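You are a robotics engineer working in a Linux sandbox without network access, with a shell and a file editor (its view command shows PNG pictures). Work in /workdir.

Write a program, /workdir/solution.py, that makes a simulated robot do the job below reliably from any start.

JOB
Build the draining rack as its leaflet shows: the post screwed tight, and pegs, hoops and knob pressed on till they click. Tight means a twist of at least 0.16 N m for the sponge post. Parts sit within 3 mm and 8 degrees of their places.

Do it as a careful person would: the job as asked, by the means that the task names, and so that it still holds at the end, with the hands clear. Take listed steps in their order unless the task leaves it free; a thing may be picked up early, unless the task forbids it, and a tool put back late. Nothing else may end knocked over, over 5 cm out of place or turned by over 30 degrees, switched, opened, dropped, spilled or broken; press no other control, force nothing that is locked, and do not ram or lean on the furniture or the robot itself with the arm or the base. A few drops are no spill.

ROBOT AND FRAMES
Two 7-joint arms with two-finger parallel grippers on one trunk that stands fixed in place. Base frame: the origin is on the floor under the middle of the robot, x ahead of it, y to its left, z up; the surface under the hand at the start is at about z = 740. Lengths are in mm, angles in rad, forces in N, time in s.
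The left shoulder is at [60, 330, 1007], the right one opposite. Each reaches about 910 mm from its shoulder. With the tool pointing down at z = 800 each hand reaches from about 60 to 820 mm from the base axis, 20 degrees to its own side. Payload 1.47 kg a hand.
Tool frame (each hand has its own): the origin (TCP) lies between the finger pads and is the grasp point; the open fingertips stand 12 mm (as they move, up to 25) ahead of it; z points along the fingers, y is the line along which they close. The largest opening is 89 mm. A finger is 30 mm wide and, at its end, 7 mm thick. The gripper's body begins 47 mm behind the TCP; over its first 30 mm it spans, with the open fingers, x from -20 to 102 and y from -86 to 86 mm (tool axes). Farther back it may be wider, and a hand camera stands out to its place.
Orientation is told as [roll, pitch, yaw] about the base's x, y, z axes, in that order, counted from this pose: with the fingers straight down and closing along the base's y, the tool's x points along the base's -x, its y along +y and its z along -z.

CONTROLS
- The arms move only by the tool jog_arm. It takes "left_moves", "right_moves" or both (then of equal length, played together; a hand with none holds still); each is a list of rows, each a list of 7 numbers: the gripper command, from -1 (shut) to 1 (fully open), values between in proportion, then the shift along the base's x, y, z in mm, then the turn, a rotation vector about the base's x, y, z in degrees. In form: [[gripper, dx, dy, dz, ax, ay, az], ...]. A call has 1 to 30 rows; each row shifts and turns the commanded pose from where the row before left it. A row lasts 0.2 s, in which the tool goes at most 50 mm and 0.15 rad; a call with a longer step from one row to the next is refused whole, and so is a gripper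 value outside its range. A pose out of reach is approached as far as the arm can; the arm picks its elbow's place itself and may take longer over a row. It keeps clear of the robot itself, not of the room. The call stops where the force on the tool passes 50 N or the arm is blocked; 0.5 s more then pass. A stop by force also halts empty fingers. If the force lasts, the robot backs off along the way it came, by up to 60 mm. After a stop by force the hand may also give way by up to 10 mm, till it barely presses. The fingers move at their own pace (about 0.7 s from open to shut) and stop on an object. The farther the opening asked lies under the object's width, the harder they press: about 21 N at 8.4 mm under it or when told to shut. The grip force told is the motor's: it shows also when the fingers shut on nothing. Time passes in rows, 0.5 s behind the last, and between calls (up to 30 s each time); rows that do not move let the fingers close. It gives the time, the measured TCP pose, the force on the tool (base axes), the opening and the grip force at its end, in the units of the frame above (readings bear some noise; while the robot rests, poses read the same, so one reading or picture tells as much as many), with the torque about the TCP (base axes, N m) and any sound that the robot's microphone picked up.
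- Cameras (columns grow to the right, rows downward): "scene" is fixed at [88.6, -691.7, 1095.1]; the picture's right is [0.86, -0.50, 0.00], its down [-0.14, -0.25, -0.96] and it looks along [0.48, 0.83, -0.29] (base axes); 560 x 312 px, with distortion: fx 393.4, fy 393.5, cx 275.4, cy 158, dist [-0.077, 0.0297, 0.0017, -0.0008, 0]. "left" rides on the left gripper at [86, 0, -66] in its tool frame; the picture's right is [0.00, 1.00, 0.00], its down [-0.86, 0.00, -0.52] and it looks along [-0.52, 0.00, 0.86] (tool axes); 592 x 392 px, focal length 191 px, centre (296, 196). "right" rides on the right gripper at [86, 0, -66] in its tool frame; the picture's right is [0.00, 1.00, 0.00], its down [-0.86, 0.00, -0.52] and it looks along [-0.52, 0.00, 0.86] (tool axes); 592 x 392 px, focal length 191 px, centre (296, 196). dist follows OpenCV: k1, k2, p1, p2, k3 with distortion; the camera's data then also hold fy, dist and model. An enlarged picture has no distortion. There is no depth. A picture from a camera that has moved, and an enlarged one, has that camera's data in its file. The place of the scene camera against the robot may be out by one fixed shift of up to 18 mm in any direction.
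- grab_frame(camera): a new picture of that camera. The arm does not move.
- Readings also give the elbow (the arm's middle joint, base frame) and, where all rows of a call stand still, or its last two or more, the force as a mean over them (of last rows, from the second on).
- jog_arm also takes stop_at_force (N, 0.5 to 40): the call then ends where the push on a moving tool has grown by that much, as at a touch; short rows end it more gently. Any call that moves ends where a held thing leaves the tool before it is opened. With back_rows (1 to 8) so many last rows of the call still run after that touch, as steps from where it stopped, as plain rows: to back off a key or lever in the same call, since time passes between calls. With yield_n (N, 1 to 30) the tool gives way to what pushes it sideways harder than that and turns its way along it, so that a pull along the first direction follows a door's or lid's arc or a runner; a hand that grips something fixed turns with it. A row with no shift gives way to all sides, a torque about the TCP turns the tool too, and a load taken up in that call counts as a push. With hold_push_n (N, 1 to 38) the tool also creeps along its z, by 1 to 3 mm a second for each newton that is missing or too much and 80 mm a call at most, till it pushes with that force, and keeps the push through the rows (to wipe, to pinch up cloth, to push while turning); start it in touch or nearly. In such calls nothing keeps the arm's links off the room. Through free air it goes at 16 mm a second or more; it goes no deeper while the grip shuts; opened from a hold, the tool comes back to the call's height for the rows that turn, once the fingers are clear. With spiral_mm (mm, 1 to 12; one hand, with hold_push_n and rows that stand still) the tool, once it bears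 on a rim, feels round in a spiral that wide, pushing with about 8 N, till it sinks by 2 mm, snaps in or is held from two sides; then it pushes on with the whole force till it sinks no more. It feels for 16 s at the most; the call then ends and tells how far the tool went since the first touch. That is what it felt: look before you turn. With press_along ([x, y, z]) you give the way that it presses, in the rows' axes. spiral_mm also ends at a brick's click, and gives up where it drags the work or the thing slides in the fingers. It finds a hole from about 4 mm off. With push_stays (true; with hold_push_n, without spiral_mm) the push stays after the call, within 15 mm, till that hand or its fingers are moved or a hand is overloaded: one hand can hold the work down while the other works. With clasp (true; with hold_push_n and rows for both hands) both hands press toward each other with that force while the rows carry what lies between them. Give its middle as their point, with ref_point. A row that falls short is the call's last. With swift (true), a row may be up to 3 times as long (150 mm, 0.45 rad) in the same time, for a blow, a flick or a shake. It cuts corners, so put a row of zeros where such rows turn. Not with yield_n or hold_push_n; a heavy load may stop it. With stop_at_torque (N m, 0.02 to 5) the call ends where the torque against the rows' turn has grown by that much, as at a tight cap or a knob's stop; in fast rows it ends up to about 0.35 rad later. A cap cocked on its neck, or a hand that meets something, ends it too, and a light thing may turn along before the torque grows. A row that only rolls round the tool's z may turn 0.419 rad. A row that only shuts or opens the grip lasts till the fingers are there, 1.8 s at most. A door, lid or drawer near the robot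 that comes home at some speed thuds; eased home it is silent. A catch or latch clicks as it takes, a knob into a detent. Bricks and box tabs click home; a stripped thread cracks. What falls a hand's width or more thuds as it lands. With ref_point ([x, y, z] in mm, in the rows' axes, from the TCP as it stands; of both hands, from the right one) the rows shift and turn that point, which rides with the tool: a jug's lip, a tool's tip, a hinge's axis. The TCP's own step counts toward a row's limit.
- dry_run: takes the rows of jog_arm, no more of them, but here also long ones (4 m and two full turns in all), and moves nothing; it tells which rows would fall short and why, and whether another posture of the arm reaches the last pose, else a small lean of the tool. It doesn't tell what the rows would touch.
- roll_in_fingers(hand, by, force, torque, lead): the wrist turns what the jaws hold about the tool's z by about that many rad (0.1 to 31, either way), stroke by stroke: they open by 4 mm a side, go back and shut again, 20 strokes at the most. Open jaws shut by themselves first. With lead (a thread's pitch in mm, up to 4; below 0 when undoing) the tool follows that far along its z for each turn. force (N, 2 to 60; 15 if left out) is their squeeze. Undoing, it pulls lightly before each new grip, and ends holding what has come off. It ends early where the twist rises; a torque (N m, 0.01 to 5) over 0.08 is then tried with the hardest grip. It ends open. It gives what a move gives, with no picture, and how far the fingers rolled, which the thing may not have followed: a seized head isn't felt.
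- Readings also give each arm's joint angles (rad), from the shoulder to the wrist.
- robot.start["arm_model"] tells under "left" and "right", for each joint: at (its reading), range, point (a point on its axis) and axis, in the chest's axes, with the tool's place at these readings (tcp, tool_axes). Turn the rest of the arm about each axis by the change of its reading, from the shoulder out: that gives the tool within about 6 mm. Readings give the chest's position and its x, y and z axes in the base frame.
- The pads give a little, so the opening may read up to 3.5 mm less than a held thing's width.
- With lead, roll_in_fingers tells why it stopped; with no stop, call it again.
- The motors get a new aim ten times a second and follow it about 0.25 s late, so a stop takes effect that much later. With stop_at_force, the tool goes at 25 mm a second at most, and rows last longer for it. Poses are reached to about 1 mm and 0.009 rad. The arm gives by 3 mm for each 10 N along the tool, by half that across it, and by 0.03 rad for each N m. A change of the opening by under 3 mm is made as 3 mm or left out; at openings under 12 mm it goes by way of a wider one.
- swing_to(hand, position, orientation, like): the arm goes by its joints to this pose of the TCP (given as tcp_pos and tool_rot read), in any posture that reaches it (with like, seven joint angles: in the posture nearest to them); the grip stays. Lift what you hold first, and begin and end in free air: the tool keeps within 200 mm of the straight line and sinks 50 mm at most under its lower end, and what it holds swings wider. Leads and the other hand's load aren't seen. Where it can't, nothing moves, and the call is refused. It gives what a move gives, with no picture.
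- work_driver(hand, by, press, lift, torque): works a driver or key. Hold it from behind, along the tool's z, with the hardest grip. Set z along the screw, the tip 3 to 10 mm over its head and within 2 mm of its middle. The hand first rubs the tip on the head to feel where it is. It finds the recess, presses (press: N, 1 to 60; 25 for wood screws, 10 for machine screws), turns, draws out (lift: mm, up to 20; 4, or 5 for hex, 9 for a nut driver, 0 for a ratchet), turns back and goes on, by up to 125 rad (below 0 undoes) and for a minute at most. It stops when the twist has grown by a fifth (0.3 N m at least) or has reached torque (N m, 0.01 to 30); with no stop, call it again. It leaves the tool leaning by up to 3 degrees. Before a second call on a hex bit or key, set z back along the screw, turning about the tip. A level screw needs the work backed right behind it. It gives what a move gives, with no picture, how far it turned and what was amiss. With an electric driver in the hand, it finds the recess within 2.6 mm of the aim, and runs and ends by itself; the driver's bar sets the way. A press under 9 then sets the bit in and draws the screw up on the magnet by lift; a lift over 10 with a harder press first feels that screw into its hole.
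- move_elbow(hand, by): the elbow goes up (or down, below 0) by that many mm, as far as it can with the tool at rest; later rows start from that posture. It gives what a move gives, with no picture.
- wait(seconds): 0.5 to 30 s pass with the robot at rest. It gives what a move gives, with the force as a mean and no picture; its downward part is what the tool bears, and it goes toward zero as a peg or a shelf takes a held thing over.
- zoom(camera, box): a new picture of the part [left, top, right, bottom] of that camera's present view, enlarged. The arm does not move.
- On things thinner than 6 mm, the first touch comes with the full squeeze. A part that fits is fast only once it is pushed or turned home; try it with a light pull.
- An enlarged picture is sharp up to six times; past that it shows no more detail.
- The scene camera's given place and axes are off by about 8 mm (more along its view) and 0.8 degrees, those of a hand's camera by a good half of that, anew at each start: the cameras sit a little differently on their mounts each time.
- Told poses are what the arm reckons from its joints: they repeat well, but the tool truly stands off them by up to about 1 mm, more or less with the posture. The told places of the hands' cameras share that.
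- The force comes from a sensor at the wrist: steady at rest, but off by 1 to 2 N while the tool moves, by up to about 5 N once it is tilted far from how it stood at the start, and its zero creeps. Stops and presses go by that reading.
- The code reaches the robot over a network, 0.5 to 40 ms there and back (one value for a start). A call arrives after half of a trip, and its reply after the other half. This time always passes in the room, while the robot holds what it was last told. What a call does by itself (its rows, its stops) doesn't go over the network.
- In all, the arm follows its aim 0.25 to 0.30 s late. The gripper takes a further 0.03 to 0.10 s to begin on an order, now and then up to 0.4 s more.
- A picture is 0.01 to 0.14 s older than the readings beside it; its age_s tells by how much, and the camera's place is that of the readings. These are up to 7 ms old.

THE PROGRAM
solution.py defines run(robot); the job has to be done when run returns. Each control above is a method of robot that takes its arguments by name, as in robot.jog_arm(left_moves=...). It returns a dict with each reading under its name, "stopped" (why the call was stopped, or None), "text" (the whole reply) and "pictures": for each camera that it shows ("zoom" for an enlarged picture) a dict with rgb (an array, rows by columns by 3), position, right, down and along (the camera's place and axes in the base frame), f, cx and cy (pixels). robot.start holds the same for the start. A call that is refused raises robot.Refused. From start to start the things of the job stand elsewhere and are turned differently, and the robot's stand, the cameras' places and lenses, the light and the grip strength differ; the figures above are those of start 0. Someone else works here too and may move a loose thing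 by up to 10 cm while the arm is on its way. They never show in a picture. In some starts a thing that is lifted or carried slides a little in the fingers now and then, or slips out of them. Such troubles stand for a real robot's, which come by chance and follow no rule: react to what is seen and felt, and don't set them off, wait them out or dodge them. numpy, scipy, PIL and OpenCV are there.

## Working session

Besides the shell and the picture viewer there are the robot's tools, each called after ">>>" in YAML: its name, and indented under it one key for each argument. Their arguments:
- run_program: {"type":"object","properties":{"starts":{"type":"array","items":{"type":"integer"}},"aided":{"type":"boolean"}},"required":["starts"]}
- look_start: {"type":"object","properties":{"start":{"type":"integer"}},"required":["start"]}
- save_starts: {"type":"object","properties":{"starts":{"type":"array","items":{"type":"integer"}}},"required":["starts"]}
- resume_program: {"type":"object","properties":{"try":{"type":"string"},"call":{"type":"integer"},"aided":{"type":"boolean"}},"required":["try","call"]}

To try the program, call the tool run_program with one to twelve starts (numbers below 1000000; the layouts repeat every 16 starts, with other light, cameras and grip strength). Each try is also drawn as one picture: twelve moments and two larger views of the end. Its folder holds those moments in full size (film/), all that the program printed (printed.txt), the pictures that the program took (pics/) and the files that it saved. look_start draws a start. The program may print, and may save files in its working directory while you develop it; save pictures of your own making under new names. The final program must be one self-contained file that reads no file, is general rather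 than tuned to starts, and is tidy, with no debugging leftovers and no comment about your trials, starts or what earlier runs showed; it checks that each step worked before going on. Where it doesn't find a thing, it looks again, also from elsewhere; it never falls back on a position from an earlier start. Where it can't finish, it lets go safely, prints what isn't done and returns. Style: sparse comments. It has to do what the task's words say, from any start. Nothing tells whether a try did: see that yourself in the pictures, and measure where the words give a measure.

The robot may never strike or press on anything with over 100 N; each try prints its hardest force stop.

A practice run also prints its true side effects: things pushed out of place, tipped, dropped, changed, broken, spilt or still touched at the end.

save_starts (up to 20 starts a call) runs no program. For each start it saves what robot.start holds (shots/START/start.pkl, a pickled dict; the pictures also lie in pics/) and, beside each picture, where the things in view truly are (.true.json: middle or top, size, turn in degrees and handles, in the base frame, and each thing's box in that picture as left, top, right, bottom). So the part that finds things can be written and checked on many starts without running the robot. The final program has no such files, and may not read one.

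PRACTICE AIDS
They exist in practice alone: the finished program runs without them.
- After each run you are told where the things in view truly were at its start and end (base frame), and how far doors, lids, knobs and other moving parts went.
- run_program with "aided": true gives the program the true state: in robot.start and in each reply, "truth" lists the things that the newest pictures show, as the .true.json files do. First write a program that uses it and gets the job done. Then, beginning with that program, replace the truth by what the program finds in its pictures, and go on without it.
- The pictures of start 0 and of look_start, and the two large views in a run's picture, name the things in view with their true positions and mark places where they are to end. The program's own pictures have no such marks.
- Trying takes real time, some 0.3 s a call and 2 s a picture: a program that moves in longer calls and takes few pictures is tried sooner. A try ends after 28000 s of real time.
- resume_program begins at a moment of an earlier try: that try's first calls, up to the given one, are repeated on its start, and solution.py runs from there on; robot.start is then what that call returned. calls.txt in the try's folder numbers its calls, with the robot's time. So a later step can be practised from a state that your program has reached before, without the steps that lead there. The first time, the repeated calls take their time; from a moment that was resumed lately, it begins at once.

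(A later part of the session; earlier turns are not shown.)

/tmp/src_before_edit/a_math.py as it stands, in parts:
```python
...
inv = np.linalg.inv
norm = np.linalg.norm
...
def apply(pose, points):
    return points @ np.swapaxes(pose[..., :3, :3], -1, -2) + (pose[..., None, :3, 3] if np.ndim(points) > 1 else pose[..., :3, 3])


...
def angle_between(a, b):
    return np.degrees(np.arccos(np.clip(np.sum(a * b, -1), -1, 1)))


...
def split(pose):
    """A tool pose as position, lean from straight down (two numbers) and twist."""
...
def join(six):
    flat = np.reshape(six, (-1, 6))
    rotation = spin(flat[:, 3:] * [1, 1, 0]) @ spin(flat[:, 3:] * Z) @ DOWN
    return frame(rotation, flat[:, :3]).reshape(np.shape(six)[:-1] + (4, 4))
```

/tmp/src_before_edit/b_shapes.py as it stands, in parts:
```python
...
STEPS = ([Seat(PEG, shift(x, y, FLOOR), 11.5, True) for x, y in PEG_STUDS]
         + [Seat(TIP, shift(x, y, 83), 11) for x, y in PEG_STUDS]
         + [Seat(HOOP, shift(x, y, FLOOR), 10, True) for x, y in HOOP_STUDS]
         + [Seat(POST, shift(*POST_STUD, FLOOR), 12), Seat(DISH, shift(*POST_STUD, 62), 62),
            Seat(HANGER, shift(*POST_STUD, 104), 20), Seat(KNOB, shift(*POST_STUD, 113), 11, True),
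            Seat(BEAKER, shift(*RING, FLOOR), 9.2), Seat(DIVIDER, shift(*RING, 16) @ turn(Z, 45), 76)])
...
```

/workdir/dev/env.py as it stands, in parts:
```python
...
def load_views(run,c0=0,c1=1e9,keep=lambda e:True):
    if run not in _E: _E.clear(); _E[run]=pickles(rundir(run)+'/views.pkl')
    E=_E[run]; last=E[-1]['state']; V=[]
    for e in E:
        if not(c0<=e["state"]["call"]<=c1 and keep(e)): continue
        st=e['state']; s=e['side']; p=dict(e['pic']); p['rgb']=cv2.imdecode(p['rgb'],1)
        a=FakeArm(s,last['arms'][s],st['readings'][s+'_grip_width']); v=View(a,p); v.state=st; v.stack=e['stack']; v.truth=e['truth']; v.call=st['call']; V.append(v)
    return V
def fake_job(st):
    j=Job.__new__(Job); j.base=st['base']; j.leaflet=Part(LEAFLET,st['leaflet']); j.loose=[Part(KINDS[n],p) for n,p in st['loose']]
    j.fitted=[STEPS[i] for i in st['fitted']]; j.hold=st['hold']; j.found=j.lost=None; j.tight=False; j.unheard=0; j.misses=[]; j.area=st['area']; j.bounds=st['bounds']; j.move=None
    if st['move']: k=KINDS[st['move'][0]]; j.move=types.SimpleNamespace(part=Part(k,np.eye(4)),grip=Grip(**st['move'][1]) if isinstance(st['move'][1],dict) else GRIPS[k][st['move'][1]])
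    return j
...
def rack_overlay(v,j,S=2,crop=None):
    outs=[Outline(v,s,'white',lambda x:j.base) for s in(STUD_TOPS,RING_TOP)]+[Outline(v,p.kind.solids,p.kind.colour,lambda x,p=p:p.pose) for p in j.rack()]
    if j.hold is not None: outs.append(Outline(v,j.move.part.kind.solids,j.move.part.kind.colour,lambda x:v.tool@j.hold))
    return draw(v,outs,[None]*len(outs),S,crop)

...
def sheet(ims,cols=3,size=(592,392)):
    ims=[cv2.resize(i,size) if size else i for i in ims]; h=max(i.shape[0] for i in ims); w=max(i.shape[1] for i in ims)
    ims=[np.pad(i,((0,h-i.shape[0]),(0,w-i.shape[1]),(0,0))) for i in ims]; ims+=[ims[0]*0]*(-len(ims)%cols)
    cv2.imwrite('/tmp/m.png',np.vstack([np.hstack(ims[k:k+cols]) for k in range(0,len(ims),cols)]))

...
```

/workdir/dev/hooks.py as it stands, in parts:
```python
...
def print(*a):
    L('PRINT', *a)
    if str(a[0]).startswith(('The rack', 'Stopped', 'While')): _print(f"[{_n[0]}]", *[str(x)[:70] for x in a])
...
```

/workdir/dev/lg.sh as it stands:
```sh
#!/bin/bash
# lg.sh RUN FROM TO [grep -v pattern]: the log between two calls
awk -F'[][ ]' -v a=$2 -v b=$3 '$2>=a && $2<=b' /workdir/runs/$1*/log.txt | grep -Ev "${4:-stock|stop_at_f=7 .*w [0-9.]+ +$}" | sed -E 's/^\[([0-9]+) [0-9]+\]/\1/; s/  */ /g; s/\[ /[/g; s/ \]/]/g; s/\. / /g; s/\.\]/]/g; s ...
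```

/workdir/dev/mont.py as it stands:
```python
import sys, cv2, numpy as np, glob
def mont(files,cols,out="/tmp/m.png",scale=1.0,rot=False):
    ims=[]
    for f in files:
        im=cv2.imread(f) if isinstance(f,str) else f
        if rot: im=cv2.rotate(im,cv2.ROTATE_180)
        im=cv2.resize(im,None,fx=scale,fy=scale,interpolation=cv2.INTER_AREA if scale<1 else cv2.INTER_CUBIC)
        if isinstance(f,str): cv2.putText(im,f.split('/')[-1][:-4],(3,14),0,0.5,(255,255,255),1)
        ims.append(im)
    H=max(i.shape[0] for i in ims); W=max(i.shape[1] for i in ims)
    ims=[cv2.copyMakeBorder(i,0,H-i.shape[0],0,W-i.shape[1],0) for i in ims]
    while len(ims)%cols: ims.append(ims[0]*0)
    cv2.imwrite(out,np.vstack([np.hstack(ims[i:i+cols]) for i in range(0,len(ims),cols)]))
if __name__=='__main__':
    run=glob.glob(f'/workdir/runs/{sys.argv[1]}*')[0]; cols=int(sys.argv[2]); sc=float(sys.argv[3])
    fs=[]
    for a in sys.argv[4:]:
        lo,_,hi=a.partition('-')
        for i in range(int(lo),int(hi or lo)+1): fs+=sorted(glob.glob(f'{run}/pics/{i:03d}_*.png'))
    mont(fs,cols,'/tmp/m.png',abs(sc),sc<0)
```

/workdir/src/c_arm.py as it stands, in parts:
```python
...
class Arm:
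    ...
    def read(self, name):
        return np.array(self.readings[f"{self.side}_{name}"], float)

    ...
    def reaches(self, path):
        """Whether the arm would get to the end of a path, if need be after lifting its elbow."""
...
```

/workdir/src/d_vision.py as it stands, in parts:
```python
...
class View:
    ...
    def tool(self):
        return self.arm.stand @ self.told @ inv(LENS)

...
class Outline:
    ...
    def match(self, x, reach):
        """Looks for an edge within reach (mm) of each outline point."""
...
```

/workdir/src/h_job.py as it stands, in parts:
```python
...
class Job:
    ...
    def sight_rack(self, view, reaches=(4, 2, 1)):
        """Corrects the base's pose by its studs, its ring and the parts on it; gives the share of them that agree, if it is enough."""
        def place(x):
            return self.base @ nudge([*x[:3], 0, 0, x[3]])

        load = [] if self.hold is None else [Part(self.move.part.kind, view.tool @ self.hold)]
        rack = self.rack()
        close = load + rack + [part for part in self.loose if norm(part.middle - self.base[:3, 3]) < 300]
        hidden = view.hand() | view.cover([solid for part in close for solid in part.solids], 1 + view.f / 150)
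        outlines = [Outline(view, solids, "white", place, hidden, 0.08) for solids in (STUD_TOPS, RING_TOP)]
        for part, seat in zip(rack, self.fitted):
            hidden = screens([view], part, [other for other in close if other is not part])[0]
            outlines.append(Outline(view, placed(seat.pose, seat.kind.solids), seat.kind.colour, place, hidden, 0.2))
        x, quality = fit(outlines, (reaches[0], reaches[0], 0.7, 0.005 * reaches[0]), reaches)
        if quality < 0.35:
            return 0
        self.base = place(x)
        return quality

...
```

```bash
cd /workdir; W=220 dev/lg.sh 039_start89 205 272 | grep -v sight_rack | head -60; echo; W=220 dev/lg.sh 039_start90 140 190 | grep -v sight_rack | head -60
```

```text
210 grip 0 13.5 28.0 [421.2 212.5 771.1] [0 0.4 1.1]
210 insert
219 sight_load q 0.87/0.87 [1.7 0.1 -0.5] [-0.2 1.3 0]
222 l 10 f2.5 [623.6 -83.4 812.2] F [0.1 0.2 1.2] w 13.5 row 5: TOUCH 
226 bear 8 [-0.2 -0.1 9.7 -0.1 -0.4] -> [0.6 -1 9.8 -0 -0.1] F [0.1 0.3 1] due 0 
226 9.8:3(0.9) 9.8:6(0.7) 9.8:9(2.0) 9.8:1(0.3)
238 bear 26 [0.6 -1 9.8 -0 -0.1] -> [-8.2 -5.7 -8.3 0.8 -0.4] F [0.3 0.5 1.1] due 0 
238 9.7:4(0.8) 9.8:7(2.5) 9.8:9(0.5) 9.8:12(1.6) 9.4:14(1.0) 9.0:17(2.4) 8.7:18(1.5) 6.7:20(2.0) 4.2:19(3.1) 0.6:19(4.2) 91.6:15(7.5) 91.7:1(0.6)
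239 grip 27 26.8 0.1 [617 -90 794.7] [0.1 0.1 0.5]
242 press_all
246 TILT q 0.25 [0 -0 -0] [1.4 -2.3]
246 sits q 0.23 n 196 [0.8 -1.2 0 0.8 0.5]
246 search
258 candidates [('1.79', [641.0, -74.0, 791.0], [-3.0, -2.0, 9.0], 1), ('1.25', [646.0, -70.0, 793.0], [0.0, 0.0, 10.0], 0), ('1.22', [646.0, -70.0, 793.0], [0.0, 0.0, 10.0], 0), ('1.12', [647.0, -69.0, 781.0], [0.0, 0.0
270 candidates [('1.72', [641.0, -73.0, 793.0], [-3.0, -2.0, 9.0], 1), ('1.71', [641.0, -73.0, 793.0], [-3.0, -2.0, 9.0], 1), ('1.10', [644.0, -71.0, 793.0], [0.0, 0.0, 10.0], 0), ('1.06', [644.0, -70.0, 793.0], [0.0, 0.
270 PRINT found cup peg [640.8 -73.4 792.7] [-2.7 -2.4 9.3] True True
270 PRINT NOT SITTING cup peg
270 MOVE cup peg [640.8 -73.4 792.7] right lean 0+ skew 0 cost 2.4 final

145 sight_load q 0.02/0.14 [0 0 0] [0 0 0]
148 l 10 f2.5 [712.1 67.8 799.3] F [0.4 -0.8 1.5] w 12.4 
149 bear 8 [-0.2 -0.1 -2.8 0.2 -0.5] -> [-0.4 -0 -3 0.2 -0.5] F [-0.1 -0.5 0] due 0 
149 97.0:0(0.5)
155 bear 26 [-0.4 -0 -3 0.2 -0.5] -> [-0.7 -1.4 -15.7 0.2 -0.4] F [0.3 -0.6 0.3] due 0 
155 94.9:0(0.8) 92.1:0(0.6) 89.4:0(0.7) 87.3:-0(0.9) 84.4:0(0.6) 84.3:0(0.7)
156 grip 27 26.8 0.0 [711.6 66.5 786.4] [0.6 -0.8 1.9]
159 press_all
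163 TILT q 0.13 [0 -0 0] [0 0]
163 sits q 0.12 n 195 [0 0 0 -0 -0]
163 search
175 candidates [('1.82', [752.0, 78.0, 763.0], [-9.0, -3.0, 3.0], 1), ('1.65', [751.0, 77.0, 766.0], [-9.0, -3.0, -1.0], 0), ('0.68', [734.0, 75.0, 793.0], [0.0, 0.0, 10.0], 0), ('0.57', [735.0, 61.0, 754.0], [9.0, 4.0, 
187 candidates [('1.89', [752.0, 78.0, 763.0], [-9.0, -3.0, 3.0], 1), ('1.89', [752.0, 78.0, 763.0], [-9.0, -3.0, 3.0], 1), ('1.59', [752.0, 77.0, 766.0], [-9.0, -3.0, -1.0], 0), ('1.58', [752.0, 77.0, 766.0], [-9.0, -3.
187 PRINT found cup peg [752.1 77.8 763] [-9.2 -2.9 2.6] True True
187 PRINT NOT SITTING cup peg
187 CLEARING None None
187 MOVE cup peg [752.1 77.8 763] right lean 51- skew 0 cost -0.2 IMPROVISED
```

```bash
cd /workdir; W=220 dev/lg.sh 039_start89 195 226; echo; W=220 dev/lg.sh 039_start90 110 149
```

```text
196 l 11 f3 [422.1 200.1 772.8] F [0.2 0.3 0.8] w 13.5 row 8: TOUCH 
197 grip 27 27.6 0.0 [422.1 200.1 772.8] [0.2 0.1 0.8]
200 MOVE cup peg [422 196 754] left lean 45- skew 0 cost 3.7 final
210 grip 0 13.5 28.0 [421.2 212.5 771.1] [0 0.4 1.1]
210 insert
214 sight_rack q 0.54 n 519 [2.4 -2.4 -1 0.6]
219 sight_load q 0.87/0.87 [1.7 0.1 -0.5] [-0.2 1.3 0]
222 l 10 f2.5 [623.6 -83.4 812.2] F [0.1 0.2 1.2] w 13.5 row 5: TOUCH 
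226 bear 8 [-0.2 -0.1 9.7 -0.1 -0.4] -> [0.6 -1 9.8 -0 -0.1] F [0.1 0.3 1] due 0 
226 9.8:3(0.9) 9.8:6(0.7) 9.8:9(2.0) 9.8:1(0.3)

113 l 1 [717.6 103.9 803.9] F [0.8 -1.3 13.6] w 13.6 snap
114 bear 26 [0 -0.8 5.6 0 -0.3] -> [0.2 -0.4 0.5 -0.2 -0.1] F [0.7 0.3 0.8] due -1 snap
114 5.7:4(1.1) 5.6:8(3.2) 5.4:10(3.3) 4.9:12(2.2) 4.4:13(1.2) 0.5:12(1.8) 0.5:1(0.8)
115 grip 27 27.6 0.0 [717.6 103.9 803.8] [-0.9 -1.1 1.8]
122 sight_rack q 0.90 n 493 [1 -0.8 -0 -0]
122 TILT q 0.95 [0 0 0.3] [0.3 0.2]
122 sits q 0.95 n 197 [0.1 0.1 0.4 0 0.1]
122 STEP 2 cup peg
125 SWING [0.1 -0.7 -0.6 2.4 -0.4 1.3 -0.3]
125 MOVE cup peg [612.4 400.7 754] left lean 45- skew 0 cost 4.0 final
135 grip 0 13.6 27.5 [598.7 392.7 770.7] [-0.3 -1.1 2.4]
135 insert
140 sight_rack q 0.90 n 529 [-0.8 0.1 -0.4 0]
145 sight_load q 0.02/0.14 [0 0 0] [0 0 0]
148 l 10 f2.5 [712.1 67.8 799.3] F [0.4 -0.8 1.5] w 12.4 
149 bear 8 [-0.2 -0.1 -2.8 0.2 -0.5] -> [-0.4 -0 -3 0.2 -0.5] F [-0.1 -0.5 0] due 0 
149 97.0:0(0.5)
```

```bash
cd /workdir; cat > /tmp/v.py <<'E'
exec(open('/workdir/dev/env.py').read())
ims=[]
for run,c0,c1 in (('039_start89',195,226),('039_start90',120,149)):
    V=load_views(run,c0,c1)
    for v in V[-3:]:
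        j=fake_job(v.state); print(run,v.call,v.stack[:2])
        ims.append(rack_overlay(v,j,1) if j.hold is not None else v.rgb[...,::-1].copy())
sheet(ims,3)
E
python3 /tmp/v.py
```

```text
039_start89 204 ['sight_part', 'pick']
039_start89 214 ['peek', 'insert']
039_start89 219 ['line_up', 'insert']
039_start90 129 ['sight_part', 'pick']
039_start90 140 ['peek', 'insert']
039_start90 145 ['line_up', 'insert']
```

View /tmp/m.png

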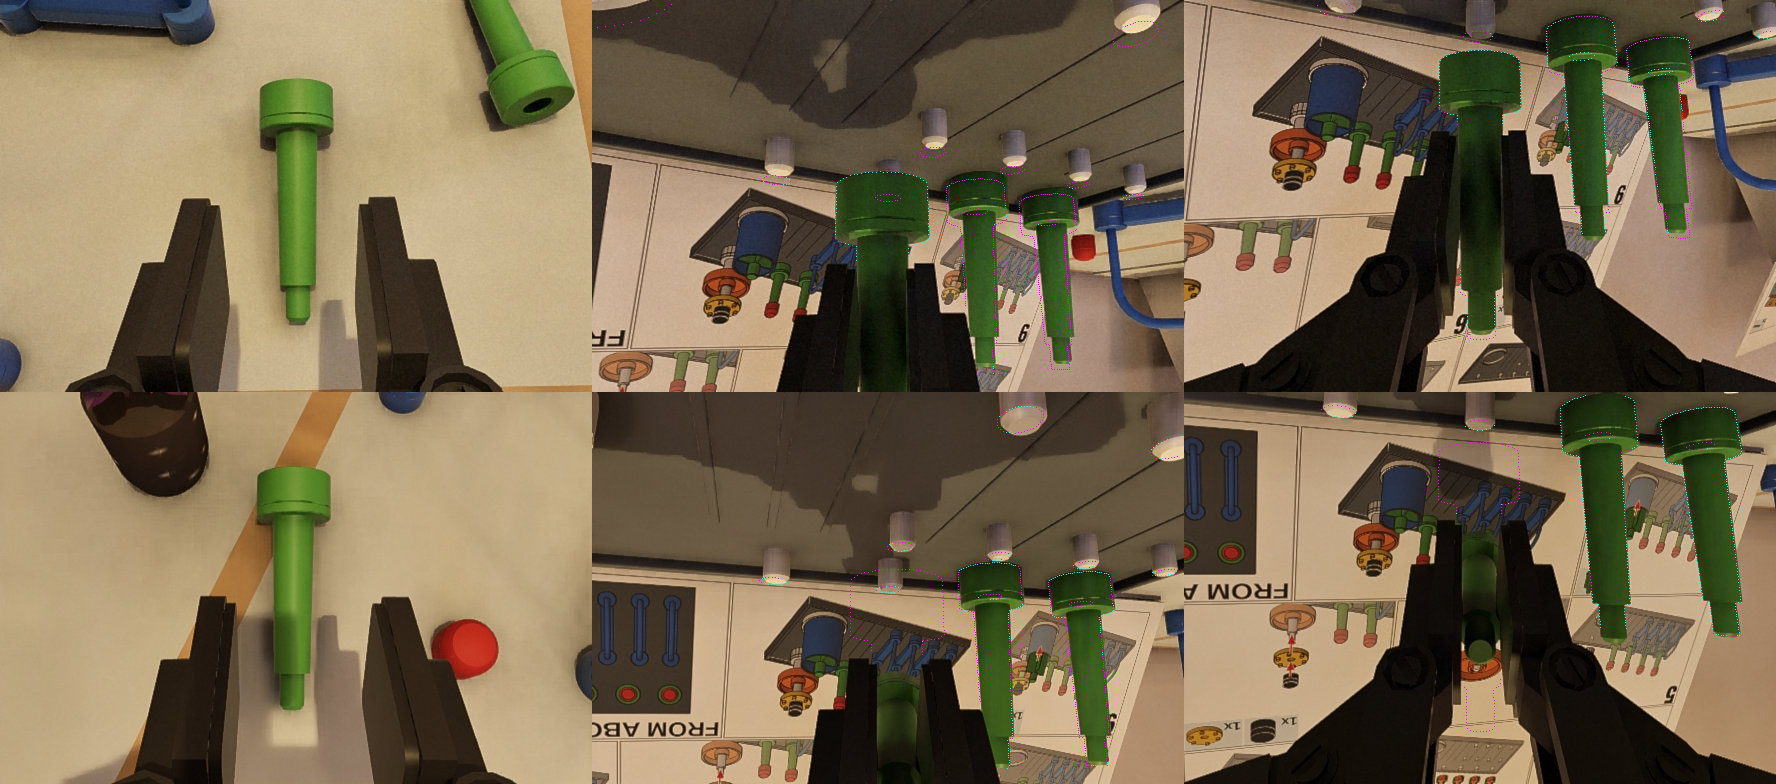

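```bash
cd /workdir; cat > /tmp/st.py <<'E'
import glob,re,collections,numpy as np
Q=collections.defaultdict(list); R=[]
for d in sorted(glob.glob('runs/03[6-9]*')):
    try: L=open(d+'/log.txt').read().split('\n')
    except: continue
    kind=None; ins=False
    for l in L:
        m=re.match(r'\[(\d+) \d+\] (.*)',l)
        if not m: continue
        t=m[2].strip()
        if t.startswith('MOVE'): kind=' '.join(t.split('[')[0].split()[1:]); ins=False
        if t=='insert': ins=True
        if t.startswith('grip') : pass
        if t.startswith('sight_load') and ins:
            q=float(t.split()[2].split('/')[1]); Q[kind].append((q,d[5:],m[1]))
        if t.startswith('sight_rack'):
            q=float(t.split()[2]); x=[float(v) for v in t[t.index('[')+1:-1].split()]; R.append((q,np.linalg.norm(x[:2]),x,d[5:],m[1],kind))
for k,v in Q.items():
    v.sort(); print(k,len(v),[(a,b[-7:],c) for a,b,c in v[:6]])
q=np.array([r[0] for r in R]); print(len(q),np.percentile(q,[1,2,5,10,25,50]))
s=np.array([r[1] for r in R]); print(np.percentile(s,[50,75,90,95,98,99]))
for r in sorted(R,key=lambda r:r[0]):
    if .3<r[0]<.68 and r[3][:3]=='039': print(r)
E
python3 /tmp/st.py | cut -c1-220 | head -70
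```

```text
cup peg 99 [(0.14, 'start90', '145'), (0.74, 'start73', '201'), (0.78, 'start89', '294'), (0.79, 'start73', '375'), (0.79, 'start78', '114'), (0.79, 'start80', '122')]
peg tip 108 [(0.57, 'start89', '653'), (0.63, 'start76', '517'), (0.64, 'start77', '395'), (0.64, 'start97', '360'), (0.67, 'start76', '280'), (0.67, 'start77', '361')]
plate hoop 97 [(0.82, 'start77', '465'), (0.87, 'start76', '695'), (0.88, 'start97', '430'), (0.89, 'start84', '438'), (0.89, 'start98', '413'), (0.9, 'start73', '691')]
sponge post 27 [(0.39, 'start75', '654'), (0.43, 'start75', '649'), (0.66, 'start90', '712'), (0.67, 'start87', '651'), (0.69, 'start74', '548'), (0.71, 'start97', '642')]
sponge dish 23 [(0.79, 'start72', '882'), (0.88, 'start80', '661'), (0.89, 'start99', '694'), (0.9, 'start77', '738'), (0.9, 'start78', '642'), (0.91, 'start83', '719')]
brush hanger 23 [(0.56, 'start88', '857'), (0.85, 'start86', '830'), (0.86, 'start87', '785'), (0.87, 'start75', '892'), (0.87, 'start83', '768'), (0.88, 'start73', '895')]
knob 23 [(0.74, 'start83', '806'), (0.81, 'start73', '927'), (0.81, 'start85', '754'), (0.84, 'start77', '815'), (0.88, 'start75', '931'), (0.88, 'start82', '1692')]
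cutlery beaker 24 [(0.79, 'start75', '970'), (0.8, 'start79', '725'), (0.82, 'start73', '971'), (0.83, 'start76', '997'), (0.83, 'start85', '794'), (0.87, 'start91', '894')]
cutlery divider 24 [(0.84, 'start83', '872'), (0.88, 'start74', '791'), (0.88, 'start79', '755'), (0.9, 'start73', '1004'), (0.9, 'start77', '888'), (0.91, 'start99', '843')]
1117 [0.07 0.18 0.49 0.6  0.67 0.75]
[0.56568542 1.07703296 1.89149658 2.76874822 4.48471251 7.22260549]
(0.34, np.float64(0.4242640687119285), [-0.3, -0.3, 0.2, -0.1], '039_start84', '134', 'cup peg')
(0.34, np.float64(0.6082762530298219), [-0.1, -0.6, -0.3, -0.1], '039_start84', '150', 'cup peg')
(0.38, np.float64(0.4242640687119285), [0.3, -0.3, -0.0, -0.0], '039_start91', '136', 'cup peg')
(0.4, np.float64(0.6324555320336759), [-0.2, -0.6, -0.2, -0.2], '039_start84', '179', 'cup peg')
(0.46, np.float64(0.36055512754639896), [0.2, -0.3, -0.2, 0.1], '039_start84', '91', 'cup peg')
(0.47, np.float64(0.5), [-0.4, -0.3, 0.1, -0.0], '039_start85', '386', 'peg tip')
(0.49, np.float64(1.4422205101855958), [-0.8, -1.2, 0.3, 0.1], '039_start88', '46', 'cup peg')
(0.49, np.float64(0.28284271247461906), [-0.2, -0.2, -0.2, 0.0], '039_start91', '92', 'cup peg')
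(0.52, np.float64(0.28284271247461906), [-0.2, 0.2, -0.1, 0.1], '039_start84', '251', 'cup peg')
(0.52, np.float64(0.4), [-0.0, 0.4, -0.0, 0.1], '039_start91', '165', 'cup peg')
(0.53, np.float64(1.6492422502470643), [0.4, 1.6, 0.5, 0.1], '039_start85', '366', 'peg tip')
(0.53, np.float64(0.6708203932499369), [0.6, -0.3, 0.5, 0.1], '039_start90', '615', 'plate hoop')
(0.53, np.float64(2.1540659228538015), [-2.0, 0.8, 0.1, -0.1], '039_start91', '183', 'cup peg')
(0.54, np.float64(3.394112549695428), [2.4, -2.4, -1.0, 0.6], '039_start89', '214', 'cup peg')
(0.54, np.float64(0.7280109889280517), [-0.7, 0.2, 0.4, 0.1], '039_start98', '617', 'sponge post')
(0.55, np.float64(0.41231056256176607), [0.1, 0.4, -0.0, 0.1], '039_start84', '221', 'cup peg')
(0.55, np.float64(1.004987562112089), [-1.0, -0.1, -0.3, 0.1], '039_start96', '140', 'cup peg')
(0.56, np.float64(0.14142135623730953), [0.1, -0.1, 0.1, -0.1], '039_start88', '988', 'cutlery divider')
(0.56, np.float64(0.9899494936611665), [0.7, -0.7, 0.0, 0.2], '039_start91', '212', 'cup peg')
(0.58, np.float64(0.14142135623730953), [0.1, -0.1, -0.0, -0.0], '039_start86', '957', 'cutlery divider')
(0.58, np.float64(1.5811388300841898), [-1.3, -0.9, 0.7, -0.5], '039_start88', '136', 'cup peg')
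(0.58, np.float64(0.6), [-0.6, 0.0, -0.1, 0.1], '039_start97', '223', 'cup peg')
(0.58, np.float64(0.31622776601683794), [0.1, 0.3, 0.1, 0.1], '039_start97', '253', 'cup peg')
(0.59, np.float64(0.6403124237432849), [0.5, 0.4, 0.5, 0.1], '039_start84', '678', 'plate hoop')
(0.6, np.float64(0.36055512754639896), [0.3, 0.2, -0.1, 0.0], '039_start84', '361', 'peg tip')
(0.6, np.float64(0.6), [-0.0, -0.6, -0.3, 0.0], '039_start84', '381', 'peg tip')
(0.6, np.float64(0.5099019513592785), [-0.1, -0.5, 0.0, 0.0], '039_start85', '89', 'cup peg')
(0.6, np.float64(0.5385164807134505), [0.2, 0.5, 0.5, -0.0], '039_start86', '922', 'cutlery beaker')
(0.6, np.float64(0.6708203932499369), [0.3, 0.6, 0.5, -0.2], '039_start87', '876', 'cutlery beaker')
(0.6, np.float64(0.6324555320336759), [0.2, 0.6, -0.3, -0.0], '039_start91', '122', 'cup peg')
(0.6, np.float64(0.6708203932499369), [-0.3, 0.6, -0.1, 0.6], '039_start97', '962', 'cutlery divider')
(0.6, np.float64(0.41231056256176607), [-0.1, 0.4, -0.0, -0.2], '039_start98', '245', 'peg tip')
(0.61, np.float64(0.2), [0.0, -0.2, -0.4, -0.0], '039_start84', '347', 'peg tip')
(0.61, np.float64(0.4), [0.4, -0.0, -0.0, 0.0], '039_start88', '380', 'peg tip')
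(0.61, np.float64(0.4123105625617661), [0.4, 0.1, -0.1, 0.0], '039_start88', '420', 'peg tip')
(0.61, np.float64(0.3), [-0.0, 0.3, 0.0, -0.0], '039_start97', '376', 'peg tip')
(0.62, np.float64(0.9899494936611665), [-0.7, 0.7, -0.1, 0.0], '039_start84', '265', 'peg tip')
(0.62, np.float64(0.7071067811865475), [0.7, 0.1, -0.5, 0.2], '039_start84', '312', 'peg tip')
(0.62, np.float64(0.2), [-0.0, -0.2, -0.1, 0.0], '039_start84', '433', 'plate hoop')
(0.62, np.float64(0.5099019513592785), [0.1, 0.5, 0.0, -0.2], '039_start85', '118', 'cup peg')
(0.62, np.float64(0.31622776601683794), [0.3, -0.1, -0.4, 0.1], '039_start86', '282', 'peg tip')
(0.62, np.float64(0.1), [0.0, -0.1, 0.0, 0.0], '039_start87', '911', 'cutlery divider')
(0.62, np.float64(1.8027756377319946), [-1.7, -0.6, -0.4, -0.1], '039_start88', '396', 'peg tip')
(0.62, np.float64(0.8602325267042626), [-0.7, -0.5, -0.3, -0.4], '039_start89', '246', 'cup peg')
(0.62, np.float64(1.3038404810405297), [1.1, -0.7, 0.3, -0.3], '039_start97', '158', 'cup peg')
(0.62, np.float64(0.31622776601683794), [-0.1, -0.3, -0.0, -0.0], '039_start97', '341', 'peg tip')
(0.62, np.float64(0.28284271247461906), [0.2, 0.2, -0.2, 0.0], '039_start97', '355', 'peg tip')
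(0.62, np.float64(0.223606797749979), [0.2, -0.1, -0.1, 0.1], '039_start98', '224', 'peg tip')
(0.63, np.float64(0.28284271247461906), [-0.2, 0.2, -0.1, -0.0], '039_start84', '419', 'peg tip')
(0.63, np.float64(1.8439088914585775), [-1.2, -1.4, -0.6, 0.2], '039_start85', '331', 'peg tip')
(0.63, np.float64(1.2041594578792296), [0.1, -1.2, -0.3, 0.0], '039_start85', '352', 'peg tip')
(0.63, np.float64(0.14142135623730953), [0.1, -0.1, 0.0, 0.0], '039_start85', '735', 'brush hanger')
(0.63, np.float64(0.223606797749979), [0.2, -0.1, -0.2, -0.0], '039_start85', '843', 'cutlery divider')
(0.63, np.float64(0.36055512754639896), [-0.2, -0.3, 0.1, 0.1], '039_start86', '901', 'cutlery beaker')
(0.63, np.float64(0.9), [0.0, -0.9, 0.1, 0.1], '039_start87', '562', 'plate hoop')
(0.63, np.float64(1.8788294228055935), [1.7, -0.8, -0.1, -0.1], '039_start96', '376', 'peg tip')
(0.63, np.float64(0.14142135623730953), [-0.1, 0.1, 0.1, -0.1], '039_start96', '869', 'cutlery divider')
(0.63, np.float64(0.8544003745317532), [0.3, -0.8, 0.0, 0.1], '039_start97', '888', 'cutlery beaker')
(0.63, np.float64(0.1), [-0.0, -0.1, 0.1, 0.1], '039_start97', '946', 'cutlery divider')
```

```bash
cd /workdir; cat src/d_vision.py | sed -n 60,163p
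```

```text
            return ramp(angle_between(unit(chroma), unit(np.array(nominal))), tolerance + 10, tolerance)

        if colour in HUES:
            return hue(HUES[colour], 25 if colour == "blue" else 10) * ramp(depth / norm(HUES[colour]), 0.2, 0.5)
        if colour == "grey":
            return ramp(light, 0.8, 0.68) * ramp(depth, 0.5, 0.3)
        ground = cv2.medianBlur(np.uint8(np.clip(light * 150, 0, 255)), 2 * int(self.f / (8 if colour == "black" else 20)) + 1) / 150
        if colour == "black":
            return ramp(light, 0.65, 0.45) * ramp(depth, 0.5, 0.3) * ramp(light / (ground + 0.01), 0.98, 0.78)
        grain = ramp(cv2.GaussianBlur(abs(light - ground) / (ground + 0.05), (0, 0), self.f / 160), 0.02, 0.08)
        if colour == "steel":
            return grain * ramp(cv2.dilate(depth, disc(2)), 0.35, 0.22) * ramp(cv2.GaussianBlur(light, (0, 0), 2), 0.5, 0.65)
        return np.maximum(ramp(light, 0.6, 0.45), np.maximum(grain, ramp(depth, 0.2, 0.35)) * (1 - hue((0.5, -0.85), 15) * ramp(depth, 0.1, 0.2)))


def disc(radius):
    return cv2.getStructuringElement(cv2.MORPH_ELLIPSE, (2 * int(radius) + 1,) * 2)


def sample(image, pixels):
    pixels = np.float32(pixels).reshape(len(pixels), -1, 2)
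    return cv2.remap(image, pixels[..., 0], pixels[..., 1], cv2.INTER_LINEAR, borderMode=cv2.BORDER_REPLICATE)


class Outline:
    """The outline of some solids in one view. place(x) gives their pose for the parameters x of a fit."""

    def __init__(self, view, solids, colour, place, hidden=None, error=0.15):
        self.view, self.solids, self.place, self.error = view, solids, place, error
        self.hidden = view.hand() if hidden is None else hidden
        self.image = view.smooth @ np.float32(EDGE_WEIGHTS[colour]) if colour in EDGE_WEIGHTS else view.smooth

    def to_camera(self, x):
        return inv(self.view.pose) @ self.place(x)

    def trace(self, x):
        """Points on the visible outline, their pixels and the outward normals there."""
        view, to_camera = self.view, self.to_camera(x)
        self.scale = view.f / max(apply(to_camera, np.mean([s.mean(0) for s in self.solids], 0))[2], 50)
        points, normals, union = [], [], np.zeros(view.rgb.shape[:2], np.uint8)
        for solid in self.solids:
            pixels = view.pixels(apply(to_camera, solid))
            order = cv2.convexHull(np.float32(pixels), returnPoints=False)[:, 0]
            cv2.fillConvexPoly(union, np.round(pixels[order] * 8).astype(np.int32), 1, shift=3)
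            order = np.r_[order, order[0]]
            sides = np.diff(pixels[order], axis=0)
            length = np.r_[0, np.cumsum(norm(sides, axis=1))]
            at = np.linspace(0, length[-1], int(np.clip(length[-1] / max(2, self.scale), 6, 300)), endpoint=False) + 1e-3
            points.append(np.stack([np.interp(at, length, column) for column in solid[order].T], 1))
            normals.append(unit(sides[np.searchsorted(length[:-1], at) - 1][:, ::-1] * (1, -1)))
        points, normals = np.vstack(points), np.vstack(normals)
        pixels = view.pixels(apply(to_camera, points))
        seen = (view.contains(pixels) & (sample(union, np.round(pixels + 1.6 * normals))[:, 0] == 0)
                & (sample(self.hidden, np.round(pixels))[:, 0] == 0))
        return points[seen], pixels[seen], normals[seen]

    def match(self, x, reach):
        """Looks for an edge within reach (mm) of each outline point."""
        self.points, pixels, self.normals = self.trace(x)
        self.edges, self.strength = pixels, np.zeros(len(pixels))
        if not len(pixels):
            return
        reach = max(2, round(reach * self.scale))
        steps = np.arange(-reach - 1, reach + 1.1, 0.5)
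        values = sample(self.image, pixels[:, None] + self.normals[:, None] * steps[:, None])
        drop, steps = values[:, :-4] - values[:, 4:], steps[2:-2]
        if drop.ndim == 3:
            drop = norm(drop, axis=2) / 2
        best = np.argmax(drop * np.exp(-0.5 * (steps / reach) ** 2), 1).clip(1, len(steps) - 2)
        before, self.strength, after = (drop[np.arange(len(best)), best + k] for k in (-1, 0, 1))
        peak = np.clip(0.5 * (before - after) / np.minimum(before - 2 * self.strength + after, -1e-6), -1, 1)
        self.edges = pixels + self.normals * (steps[best] + 0.5 * peak)[:, None]

    def misfit(self, x):
        pixels = self.view.pixels(apply(self.to_camera(x), self.points))
        return ((pixels - self.edges) * self.normals).sum(1) / self.scale

    def agrees(self, x):
        return (self.strength > 5) & (abs(self.misfit(x)) < max(0.5, 0.8 / self.scale))


def fit(outlines, spread, reaches=(4, 2, 1), start=0.0):
    """Parameters, each expected within its spread of zero, that lay the outlines on edges; and the share that lies on one."""
    spread = np.array(spread, float)
    x = start / np.maximum(spread, 1e-9)
    for reach in reaches:
        for outline in outlines:
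            outline.match(x * spread, reach)

        def misfit(x):
            return np.concatenate([outline.misfit(x * spread) for outline in outlines])

        trust = np.concatenate([np.clip(o.strength / 10 - 0.3, 0, 1) / (len(o.points) + 15) / o.error ** 2 for o in outlines])
        now = misfit(x)
        slope = np.array([misfit(x + 0.01 * e) - now if e @ spread else 0 * now for e in np.eye(len(x))]).T / 0.01
        step = np.zeros(len(x))
        for width in reach / np.array([1, 2, 3, 4, 4, 4]):
            weight = trust / (1 + ((now + slope @ step) / width) ** 2) ** 2
            step = -np.linalg.solve(slope.T * weight @ slope + np.eye(len(x)), slope.T @ (weight * now) + x)
        x = x + step
    agree = np.concatenate([outline.agrees(x * spread) for outline in outlines])
    return x * spread, agree.sum() / (len(agree) + 4)
```

```bash
cd /workdir; cat > /tmp/v.py <<'E'
exec(open('/workdir/dev/env.py').read())
V=load_views('039_start89',214,214); v=V[0]; j=fake_job(v.state)
def rep(b0,b): d=inv(b0)@b; return (b-b0)[:3,3], np.degrees(np.arctan2(d[1,0],d[0,0])).round(2), apply(b,np.array([-26,57,12.]))-apply(b0,np.array([-26,57,12.]))
b0=j.base
for k in range(3):
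    q=j.sight_rack(v); print(q,*rep(b0,j.base))
j.base=b0
q=j.sight_rack(v,(8,5,3,2,1)); print(q,*rep(b0,j.base))
q=j.sight_rack(v); print(q,*rep(b0,j.base))
sheet([rack_overlay(v,j,2)],1,None)
print(v.truth)
E
python3 /tmp/v.py; W=200 dev/lg.sh 039_start89 120 200 | grep -E "sight_rack|bear|STEP|sits|TILT"
```

```text
0.5430210325047801 [-2.37 -2.43 -1.03] 0.57 [-2.65 -1.88 -1.03]
0.6857142857142857 [-1.89 -1.64 -1.73] 0.47 [-2.12 -1.18 -1.73]
0.7775665399239544 [-1.63 -1.1  -2.27] 0.37 [-1.81 -0.74 -2.27]
0.5400763358778626 [-2.47 -2.61 -0.88] 0.61 [-2.77 -2.02 -0.88]
0.6692015209125475 [-1.97 -1.77 -1.63] 0.49 [-2.21 -1.29 -1.63]
None
131 sight_rack q 0.75 n 256 [0.6 -2.7 -0.3 -0.3]
145 bear 8 [-0.4 -0.4 10.3 0.1 -0.1] -> [0 -0.7 6 -0.2 0.2] F [0 0.3 0.8] due 0 
152 bear 26 [0 -0.7 6 -0.2 0.2] -> [-0.4 -0.9 0.5 -0.1 0.1] F [0.1 0.4 0.8] due -1 snap
160 sight_rack q 0.90 n 248 [0.4 1.8 -0 0.4]
160 TILT q 0.94 [-0 -0 -0] [-0.6 -0.3]
160 sits q 0.95 n 115 [-0.2 -0 0 0.3 -0.4]
160 STEP 2 cup peg
```

```bash
cd /workdir; cat > /tmp/v.py <<'E'
exec(open('/workdir/dev/env.py').read())
V=load_views('039_start89',33,700)
for v in V:
    if v.stack[0] in('peek','check_rack') or 'find_rack' in v.stack:
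        j=fake_job(v.state); b0=j.base; out=[]
        for k in range(4):
            q=j.sight_rack(v); out.append('%.2f %s'%(q,(j.base-b0)[:3,3].round(1)))
        print(v.call,v.arm.side[0],v.stack[0],'lean %.0f'%angle_between(v.tool[:3,2],-Z),b0[:3,3].round(1),*out)
E
python3 /tmp/v.py
```

```text
66 r peek lean 65 [591.6 -95.6 740. ] 0.90 [-0.4  0.3 -0.1] 0.90 [-0.5  0.3 -0.2] 0.90 [-0.5  0.4 -0.2] 0.90 [-0.5  0.4 -0.2]
95 r check_rack lean 66 [591.2 -95.3 739.9] 0.73 [ 0.1  0.3 -0.1] 0.73 [ 0.2  0.3 -0.1] 0.73 [ 0.2  0.3 -0.2] 0.73 [ 0.2  0.3 -0.3]
131 l peek lean 65 [591.3 -94.9 739.8] 0.75 [-2.7 -0.6 -0.3] 0.76 [-2.7 -0.5 -0.5] 0.78 [-2.6 -0.5 -0.8] 0.80 [-2.4 -0.5 -1.1]
160 l check_rack lean 64 [588.6 -95.6 739.6] 0.90 [ 1.8 -0.4 -0. ] 0.91 [ 1.8 -0.4 -0.1] 0.90 [ 1.8 -0.4 -0.1] 0.91 [ 1.8 -0.4 -0.1]
214 l peek lean 45 [590.4 -95.9 739.5] 0.54 [-2.4 -2.4 -1. ] 0.69 [-1.9 -1.6 -1.7] 0.78 [-1.6 -1.1 -2.3] 0.89 [-1.3 -0.5 -2.8]
246 l check_rack lean 46 [588.  -98.4 738.5] 0.62 [-0.6  0.7 -0.3] 0.63 [-0.4  0.8 -0.5] 0.65 [-0.2  1.  -0.7] 0.65 [-0.   1.2 -1. ]
289 r peek lean 0 [587.5 -97.7 738.2] 0.76 [3.1 2.5 0.8] 0.90 [3.4 2.1 1.4] 0.92 [3.6 1.9 1.7] 0.93 [3.6 1.8 1.8]
319 r check_rack lean 0 [590.5 -95.2 739. ] 0.83 [ 0.4 -0.6  0.5] 0.85 [ 0.5 -0.7  0.7] 0.85 [ 0.5 -0.7  0.8] 0.86 [ 0.5 -0.7  0.8]
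331 r views_over lean 25 [590.9 -95.8 739.5] 0.91 [0.6 0.1 0.2] 0.91 [0.6 0.1 0.3] 0.92 [0.6 0.1 0.3] 0.91 [0.6 0.1 0.3]
335 r views_over lean 25 [590.9 -95.8 739.5] 0.91 [0.2 0.3 0.3] 0.92 [0.2 0.3 0.5] 0.93 [0.2 0.3 0.5] 0.92 [0.2 0.4 0.5]
339 r views_over lean 25 [590.9 -95.8 739.5] 0.92 [0.5 0.1 0.3] 0.93 [0.5 0.1 0.4] 0.93 [0.5 0.1 0.5] 0.92 [0.5 0.1 0.5]
376 l views_over lean 25 [591.4 -95.6 740. ] 0.86 [-0.7 -0.8 -0.4] 0.87 [-0.8 -0.9 -0.8] 0.91 [-0.8 -0.9 -1.1] 0.91 [-0.9 -0.9 -1.4]
380 l views_over lean 25 [591.4 -95.6 740. ] 0.90 [-0.1 -0.2 -0.7] 0.92 [-0.1 -0.4 -1.1] 0.94 [-0.1 -0.6 -1.4] 0.92 [-0.2 -0.7 -1.5]
384 l views_over lean 25 [591.4 -95.6 740. ] 0.90 [-0.8 -0.6 -0.3] 0.91 [-0.8 -0.6 -0.5] 0.90 [-0.7 -0.6 -0.6] 0.91 [-0.7 -0.6 -0.6]
497 l peek lean 45 [590.8 -96.3 738.9] 0.78 [-3.7 -0.  -1.2] 0.92 [-2.5  0.2 -2. ] 0.94 [-1.7  0.5 -2.6] 0.90 [-1.5  0.5 -2.8]
527 l check_rack lean 46 [587.1 -96.3 737.7] 0.86 [ 0.9 -0.5 -0.3] 0.86 [ 1.1 -0.4 -0.5] 0.86 [ 1.2 -0.3 -0.7] 0.86 [ 1.3 -0.3 -0.8]
541 l peek lean 0 [588.  -96.8 737.4] 0.89 [1.3 0.8 0.1] 0.88 [1.3 0.8 0.2] 0.89 [1.3 0.7 0.3] 0.90 [1.3 0.7 0.4]
561 l check_rack lean 0 [590.1 -95.6 737.5] 0.77 [-0.3 -0.9  0.1] 0.77 [-0.3 -0.9  0.2] 0.77 [-0.3 -0.9  0.2] 0.78 [-0.3 -0.9  0.3]
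575 l peek lean 15 [589.8 -96.5 737.6] 0.86 [-0.8 -0.5  0. ] 0.84 [-0.8 -0.5  0.1] 0.85 [-0.8 -0.5  0.1] 0.83 [-0.8 -0.5  0.1]
599 l check_rack lean 15 [589.5 -97.  737.7] 0.77 [-0.3 -0.   0.1] 0.77 [-0.3 -0.1  0.2] 0.77 [-0.3 -0.1  0.2] 0.76 [-0.3 -0.1  0.3]
613 l peek lean 30 [589.2 -97.  737.8] 0.84 [ 0.2 -0.3  0.1] 0.82 [ 0.2 -0.3  0.1] 0.83 [ 0.2 -0.3  0.2] 0.82 [ 0.2 -0.3  0.2]
633 l check_rack lean 30 [589.3 -97.3 737.9] 0.85 [ 0.1 -0.  -0. ] 0.84 [ 0.1 -0.  -0. ] 0.85 [ 0.1 -0.  -0. ] 0.84 [ 0.1 -0.  -0. ]
648 l peek lean 30 [589.4 -97.3 737.9] 0.77 [-1.4  0.9 -0.1] 0.77 [-1.4  1.  -0.1] 0.76 [-1.4  1.  -0.1] 0.76 [-1.4  1.  -0.1]
674 l check_rack lean 31 [588.  -96.4 737.8] 0.86 [ 0.1  0.1 -0.1] 0.85 [ 0.1  0.1 -0.1] 0.85 [ 0.2  0.1 -0.2] 0.85 [ 0.2  0.1 -0.3]
688 l peek lean 0 [588.1 -96.3 737.7] 0.98 [ 1.2  0.4 -0.6] 0.98 [ 1.4  0.3 -0.9] 0.98 [ 1.5  0.3 -1. ] 0.98 [ 1.6  0.3 -1.1]
```

```bash
cd /workdir; cat > /tmp/v.py <<'E'
exec(open('/workdir/dev/env.py').read())
import os
for d in sorted(glob.glob('/workdir/runs/039*')):
    run=os.path.basename(d); V=load_views(run,33,450,lambda e:e['stack'][0]=='peek'); res={'left':[],'right':[]}
    for v in V:
        j=fake_job(v.state)
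        for k in range(6): q=j.sight_rack(v,(2,1))
        res[v.arm.side].append('%.1f@%d'%(j.base[2,3]-740,angle_between(v.tool[:3,2],-Z)))
    for s in res:
        a=V[0].state['arms'][s]; print(run[-2:],s[0],'mount',a['mount'][:3,3].round(1),np.degrees(Rotation.from_matrix(a['mount'][:3,:3]).as_rotvec()).round(1),'stand',a['stand'][:3,3].round(1),*res[s])
E
python3 /tmp/v.py
```

```text
84 l mount [-0.7  2.5  8.5] [ 0.4  0.  -0.3] stand [-0.1 -0.7  0.1] -0.8@65 -0.8@64 -0.8@64 0.2@65 0.4@64 -0.3@15 -0.9@14 -1.0@15 -1.3@15 -1.7@0
84 r mount [-4.4  2.7  5.1] [-0.   0.1  0.3] stand [ 0.1  0.7 -0.2]
85 l mount [-1.1  0.2  6.3] [ 0.  -0.   0.2] stand [-0.7 -0.  -0. ] 0.4@64 0.1@64 0.4@65 0.3@64 -1.5@14 -2.1@30 -0.1@45 -1.2@0 -1.1@0
85 r mount [-2.8  2.2 -4.2] [ 0.4 -0.3 -0.6] stand [0.7 0.  0.2] -0.6@0
86 l mount [-1.1 -3.5  1.8] [0.2 0.2 0.1] stand [ 0.4  1.1 -0. ] -0.9@64 -0.3@64 0.2@14 -0.9@14 -0.5@15 -0.3@30 -0.0@0 -0.7@0
86 r mount [ 2.   2.3 10. ] [ 0.   0.  -0.1] stand [-0.4 -1.1  0.1] -0.6@44 -0.5@65
87 l mount [ 5.9  3.5 -9.1] [ 0.4 -0.7 -0.2] stand [-0.7  0.6 -0. ] -1.1@64 -1.1@65 -1.2@44 -0.9@64 -1.1@29 -0.6@29 -1.1@15 -0.8@15
87 r mount [ 5.  -2.1 -1. ] [-0.1 -0.2 -0.2] stand [ 0.7 -0.6 -0.1] -0.8@30 -0.5@29
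88 l mount [-2.4 -1.5 -5. ] [ 0.7 -0.4 -0.2] stand [ 1.1 -0.1  0.1] -0.6@65 -1.0@64 -1.3@30
88 r mount [ 0.5 -2.1  5.8] [-0.5 -0.   0.1] stand [-1.1  0.1  0.1] 0.9@45 0.7@44 -0.4@0 -0.3@14 -0.6@29 -0.5@0
89 l mount [ 3.8  3.3 -5.6] [0.3 0.2 0.6] stand [ 0.6 -0.6  0.2] -2.4@64 -3.5@44
89 r mount [-2.  -5.6  9.4] [0.6 0.  0.1] stand [-0.6  0.6 -0. ] -0.3@65 -1.8@0
90 l mount [-5.6 -1.  -6.8] [ 0.4  0.4 -0.2] stand [ 0.7 -0.2  0.3] -0.5@45 -1.3@45 -1.6@14 -2.1@15 -1.7@14 -1.7@29
90 r mount [ 1.  -4.7 -1.8] [-0.1 -0.1 -0.2] stand [-0.7  0.2 -0.2] -1.7@65 -0.3@30 -0.2@65
91 l mount [-3.6  0.5  7.4] [ 0.3  0.7 -0.3] stand [-1.5 -1.9  0.1] -0.8@65 -0.9@64 -1.1@65 -1.2@29 -0.5@29 -0.4@29 -0.7@29 -1.1@0
91 r mount [-1.  -1.5 -2.7] [ 0.2 -0.1 -0.3] stand [1.5 1.9 0.1] -0.4@45
96 l mount [-5.  -3.2  1.2] [ 0.2 -0.  -0.2] stand [ 0.3 -0.8 -0. ] -0.7@64 -0.4@15 -0.9@0 -1.0@0
96 r mount [ 2.5  0.4 -5.5] [0.2 0.1 0. ] stand [-0.3  0.8 -0.1] -0.9@44 -1.2@44 -0.2@15 -0.1@29 -0.2@29 -0.3@14
97 l mount [ 1.2  4.5 -3.9] [-0.2  0.4 -0. ] stand [-0.9 -0.2  0.1] -0.4@64 -0.8@65 -0.4@15 -0.4@15 -0.9@15 -0.2@15 -0.8@0
97 r mount [0.1 0.3 4.6] [ 0.4 -0.   0.1] stand [ 0.9  0.2 -0. ] -0.9@65 -0.9@65
98 l mount [-0.8 -3.9  0.2] [0.2 0.2 0.1] stand [-0.5 -1.5  0.1] -0.9@64 -0.9@64 -0.8@75 -1.2@29 -1.8@29 -1.0@14 -1.1@15
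98 r mount [-2.5  1.3 -0.9] [0.5 0.5 0.5] stand [ 0.5  1.5 -0.2] 0.3@64 0.2@15 -0.0@44 0.1@15
99 l mount [ 0.6 -4.   1. ] [0.4 0.7 0.3] stand [-1.   0.5  0.1] -0.5@65 -0.9@14 -1.0@15 -1.0@29 -1.1@0 -1.2@0
99 r mount [-2.4  0.9 -3.4] [-0.1 -0.1 -0.2] stand [ 1.  -0.5 -0. ] 0.1@44 -0.3@45 -0.5@44 -0.8@15
```

```bash
cd /workdir; cat > /tmp/v.py <<'E'
src=open('/workdir/dev/env.py').read(); exec(src)
import os,re,inspect
code=open('/workdir/src/h_job.py').read().replace('(reaches[0], reaches[0], 0.7,','(reaches[0], reaches[0], SAG[0],'); SAG=[0.7]; exec(code)
rows=[]
for d in sorted(glob.glob('/workdir/runs/03[89]*')):
    run=os.path.basename(d)
    if not os.path.exists(d+'/views.pkl'): continue
    V=load_views(run,33,3000,lambda e:e['stack'][0] in('peek','line_up'))
    step=None
    for l in open(d+'/log.txt'):
        m=re.match(r'\[(\d+) \d+\] (.*)',l)
        if not m: continue
        c,t=int(m[1]),m[2].strip()
        if t.startswith('STEP'): step=int(t.split()[1])
        if t.startswith('bear 26') and 'snap' in t and step<12:
            rel=np.array([float(x) for x in t.split('->')[1].split(']')[0].replace('[','').split()])[:3]
            pk=[v for v in V if v.call<c and v.stack[0]=='peek'][-1]; lu=[v for v in V if v.call<c and v.stack[0]=='line_up'][-1]
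            end=(lu.state['base']@STEPS[step].pose)[:3,3]+rel; r=[step,angle_between(pk.tool[:3,2],-Z)*np.sign(pk.state['move'][1]['pose'][2,0]+.01)]
            for s in (0.7,1.2,2,4):
                SAG[0]=s; j=fake_job(pk.state); q=j.sight_rack(pk); e=end-(j.base@STEPS[step].pose)[:3,3]; r+=[q,norm(e[:2]),e[2]]
            r.append(end[2]-752); rows.append(r)
R=np.array(rows); np.save('/tmp/R.npy',R)
for name,k in (('peg+',(R[:,0]<4)&(R[:,1]>0)),('peg-',(R[:,0]<4)&(R[:,1]<0)),('hoop',R[:,0]>4)):
    print(name,k.sum(),'z vs table',R[k,-1].mean().round(2),R[k,-1].std().round(2))
    for i,s in enumerate((0.7,1.2,2,4)): a=R[k,2+3*i:5+3*i]; print('  ',s,'q %.2f'%a[:,0].mean(),'lat rms %.2f max %.2f'%(np.sqrt((a[:,1]**2).mean()),a[:,1].max()),'z %.2f sd %.2f'%(a[:,2].mean(),a[:,2].std()))
E
timeout 550 python3 /tmp/v.py
```

```text
peg+ 36 z vs table 1.23 1.17
   0.7 q 0.75 lat rms 0.99 max 2.40 z 1.62 sd 1.06
   1.2 q 0.77 lat rms 1.01 max 2.30 z 1.77 sd 1.15
   2 q 0.76 lat rms 1.01 max 2.24 z 1.80 sd 1.20
   4 q 0.76 lat rms 1.01 max 2.20 z 1.83 sd 1.24
peg- 12 z vs table -0.32 1.07
   0.7 q 0.67 lat rms 0.90 max 1.77 z 0.26 sd 0.49
   1.2 q 0.70 lat rms 0.88 max 1.83 z 0.30 sd 0.27
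   2 q 0.70 lat rms 1.06 max 1.88 z 0.29 sd 0.34
   4 q 0.70 lat rms 1.12 max 1.91 z 0.28 sd 0.36
hoop 46 z vs table -0.32 0.69
   0.7 q 0.82 lat rms 0.83 max 1.80 z 0.61 sd 0.59
   1.2 q 0.82 lat rms 0.82 max 1.83 z 0.63 sd 0.57
   2 q 0.82 lat rms 0.82 max 1.84 z 0.64 sd 0.57
   4 q 0.82 lat rms 0.82 max 1.84 z 0.65 sd 0.58
```

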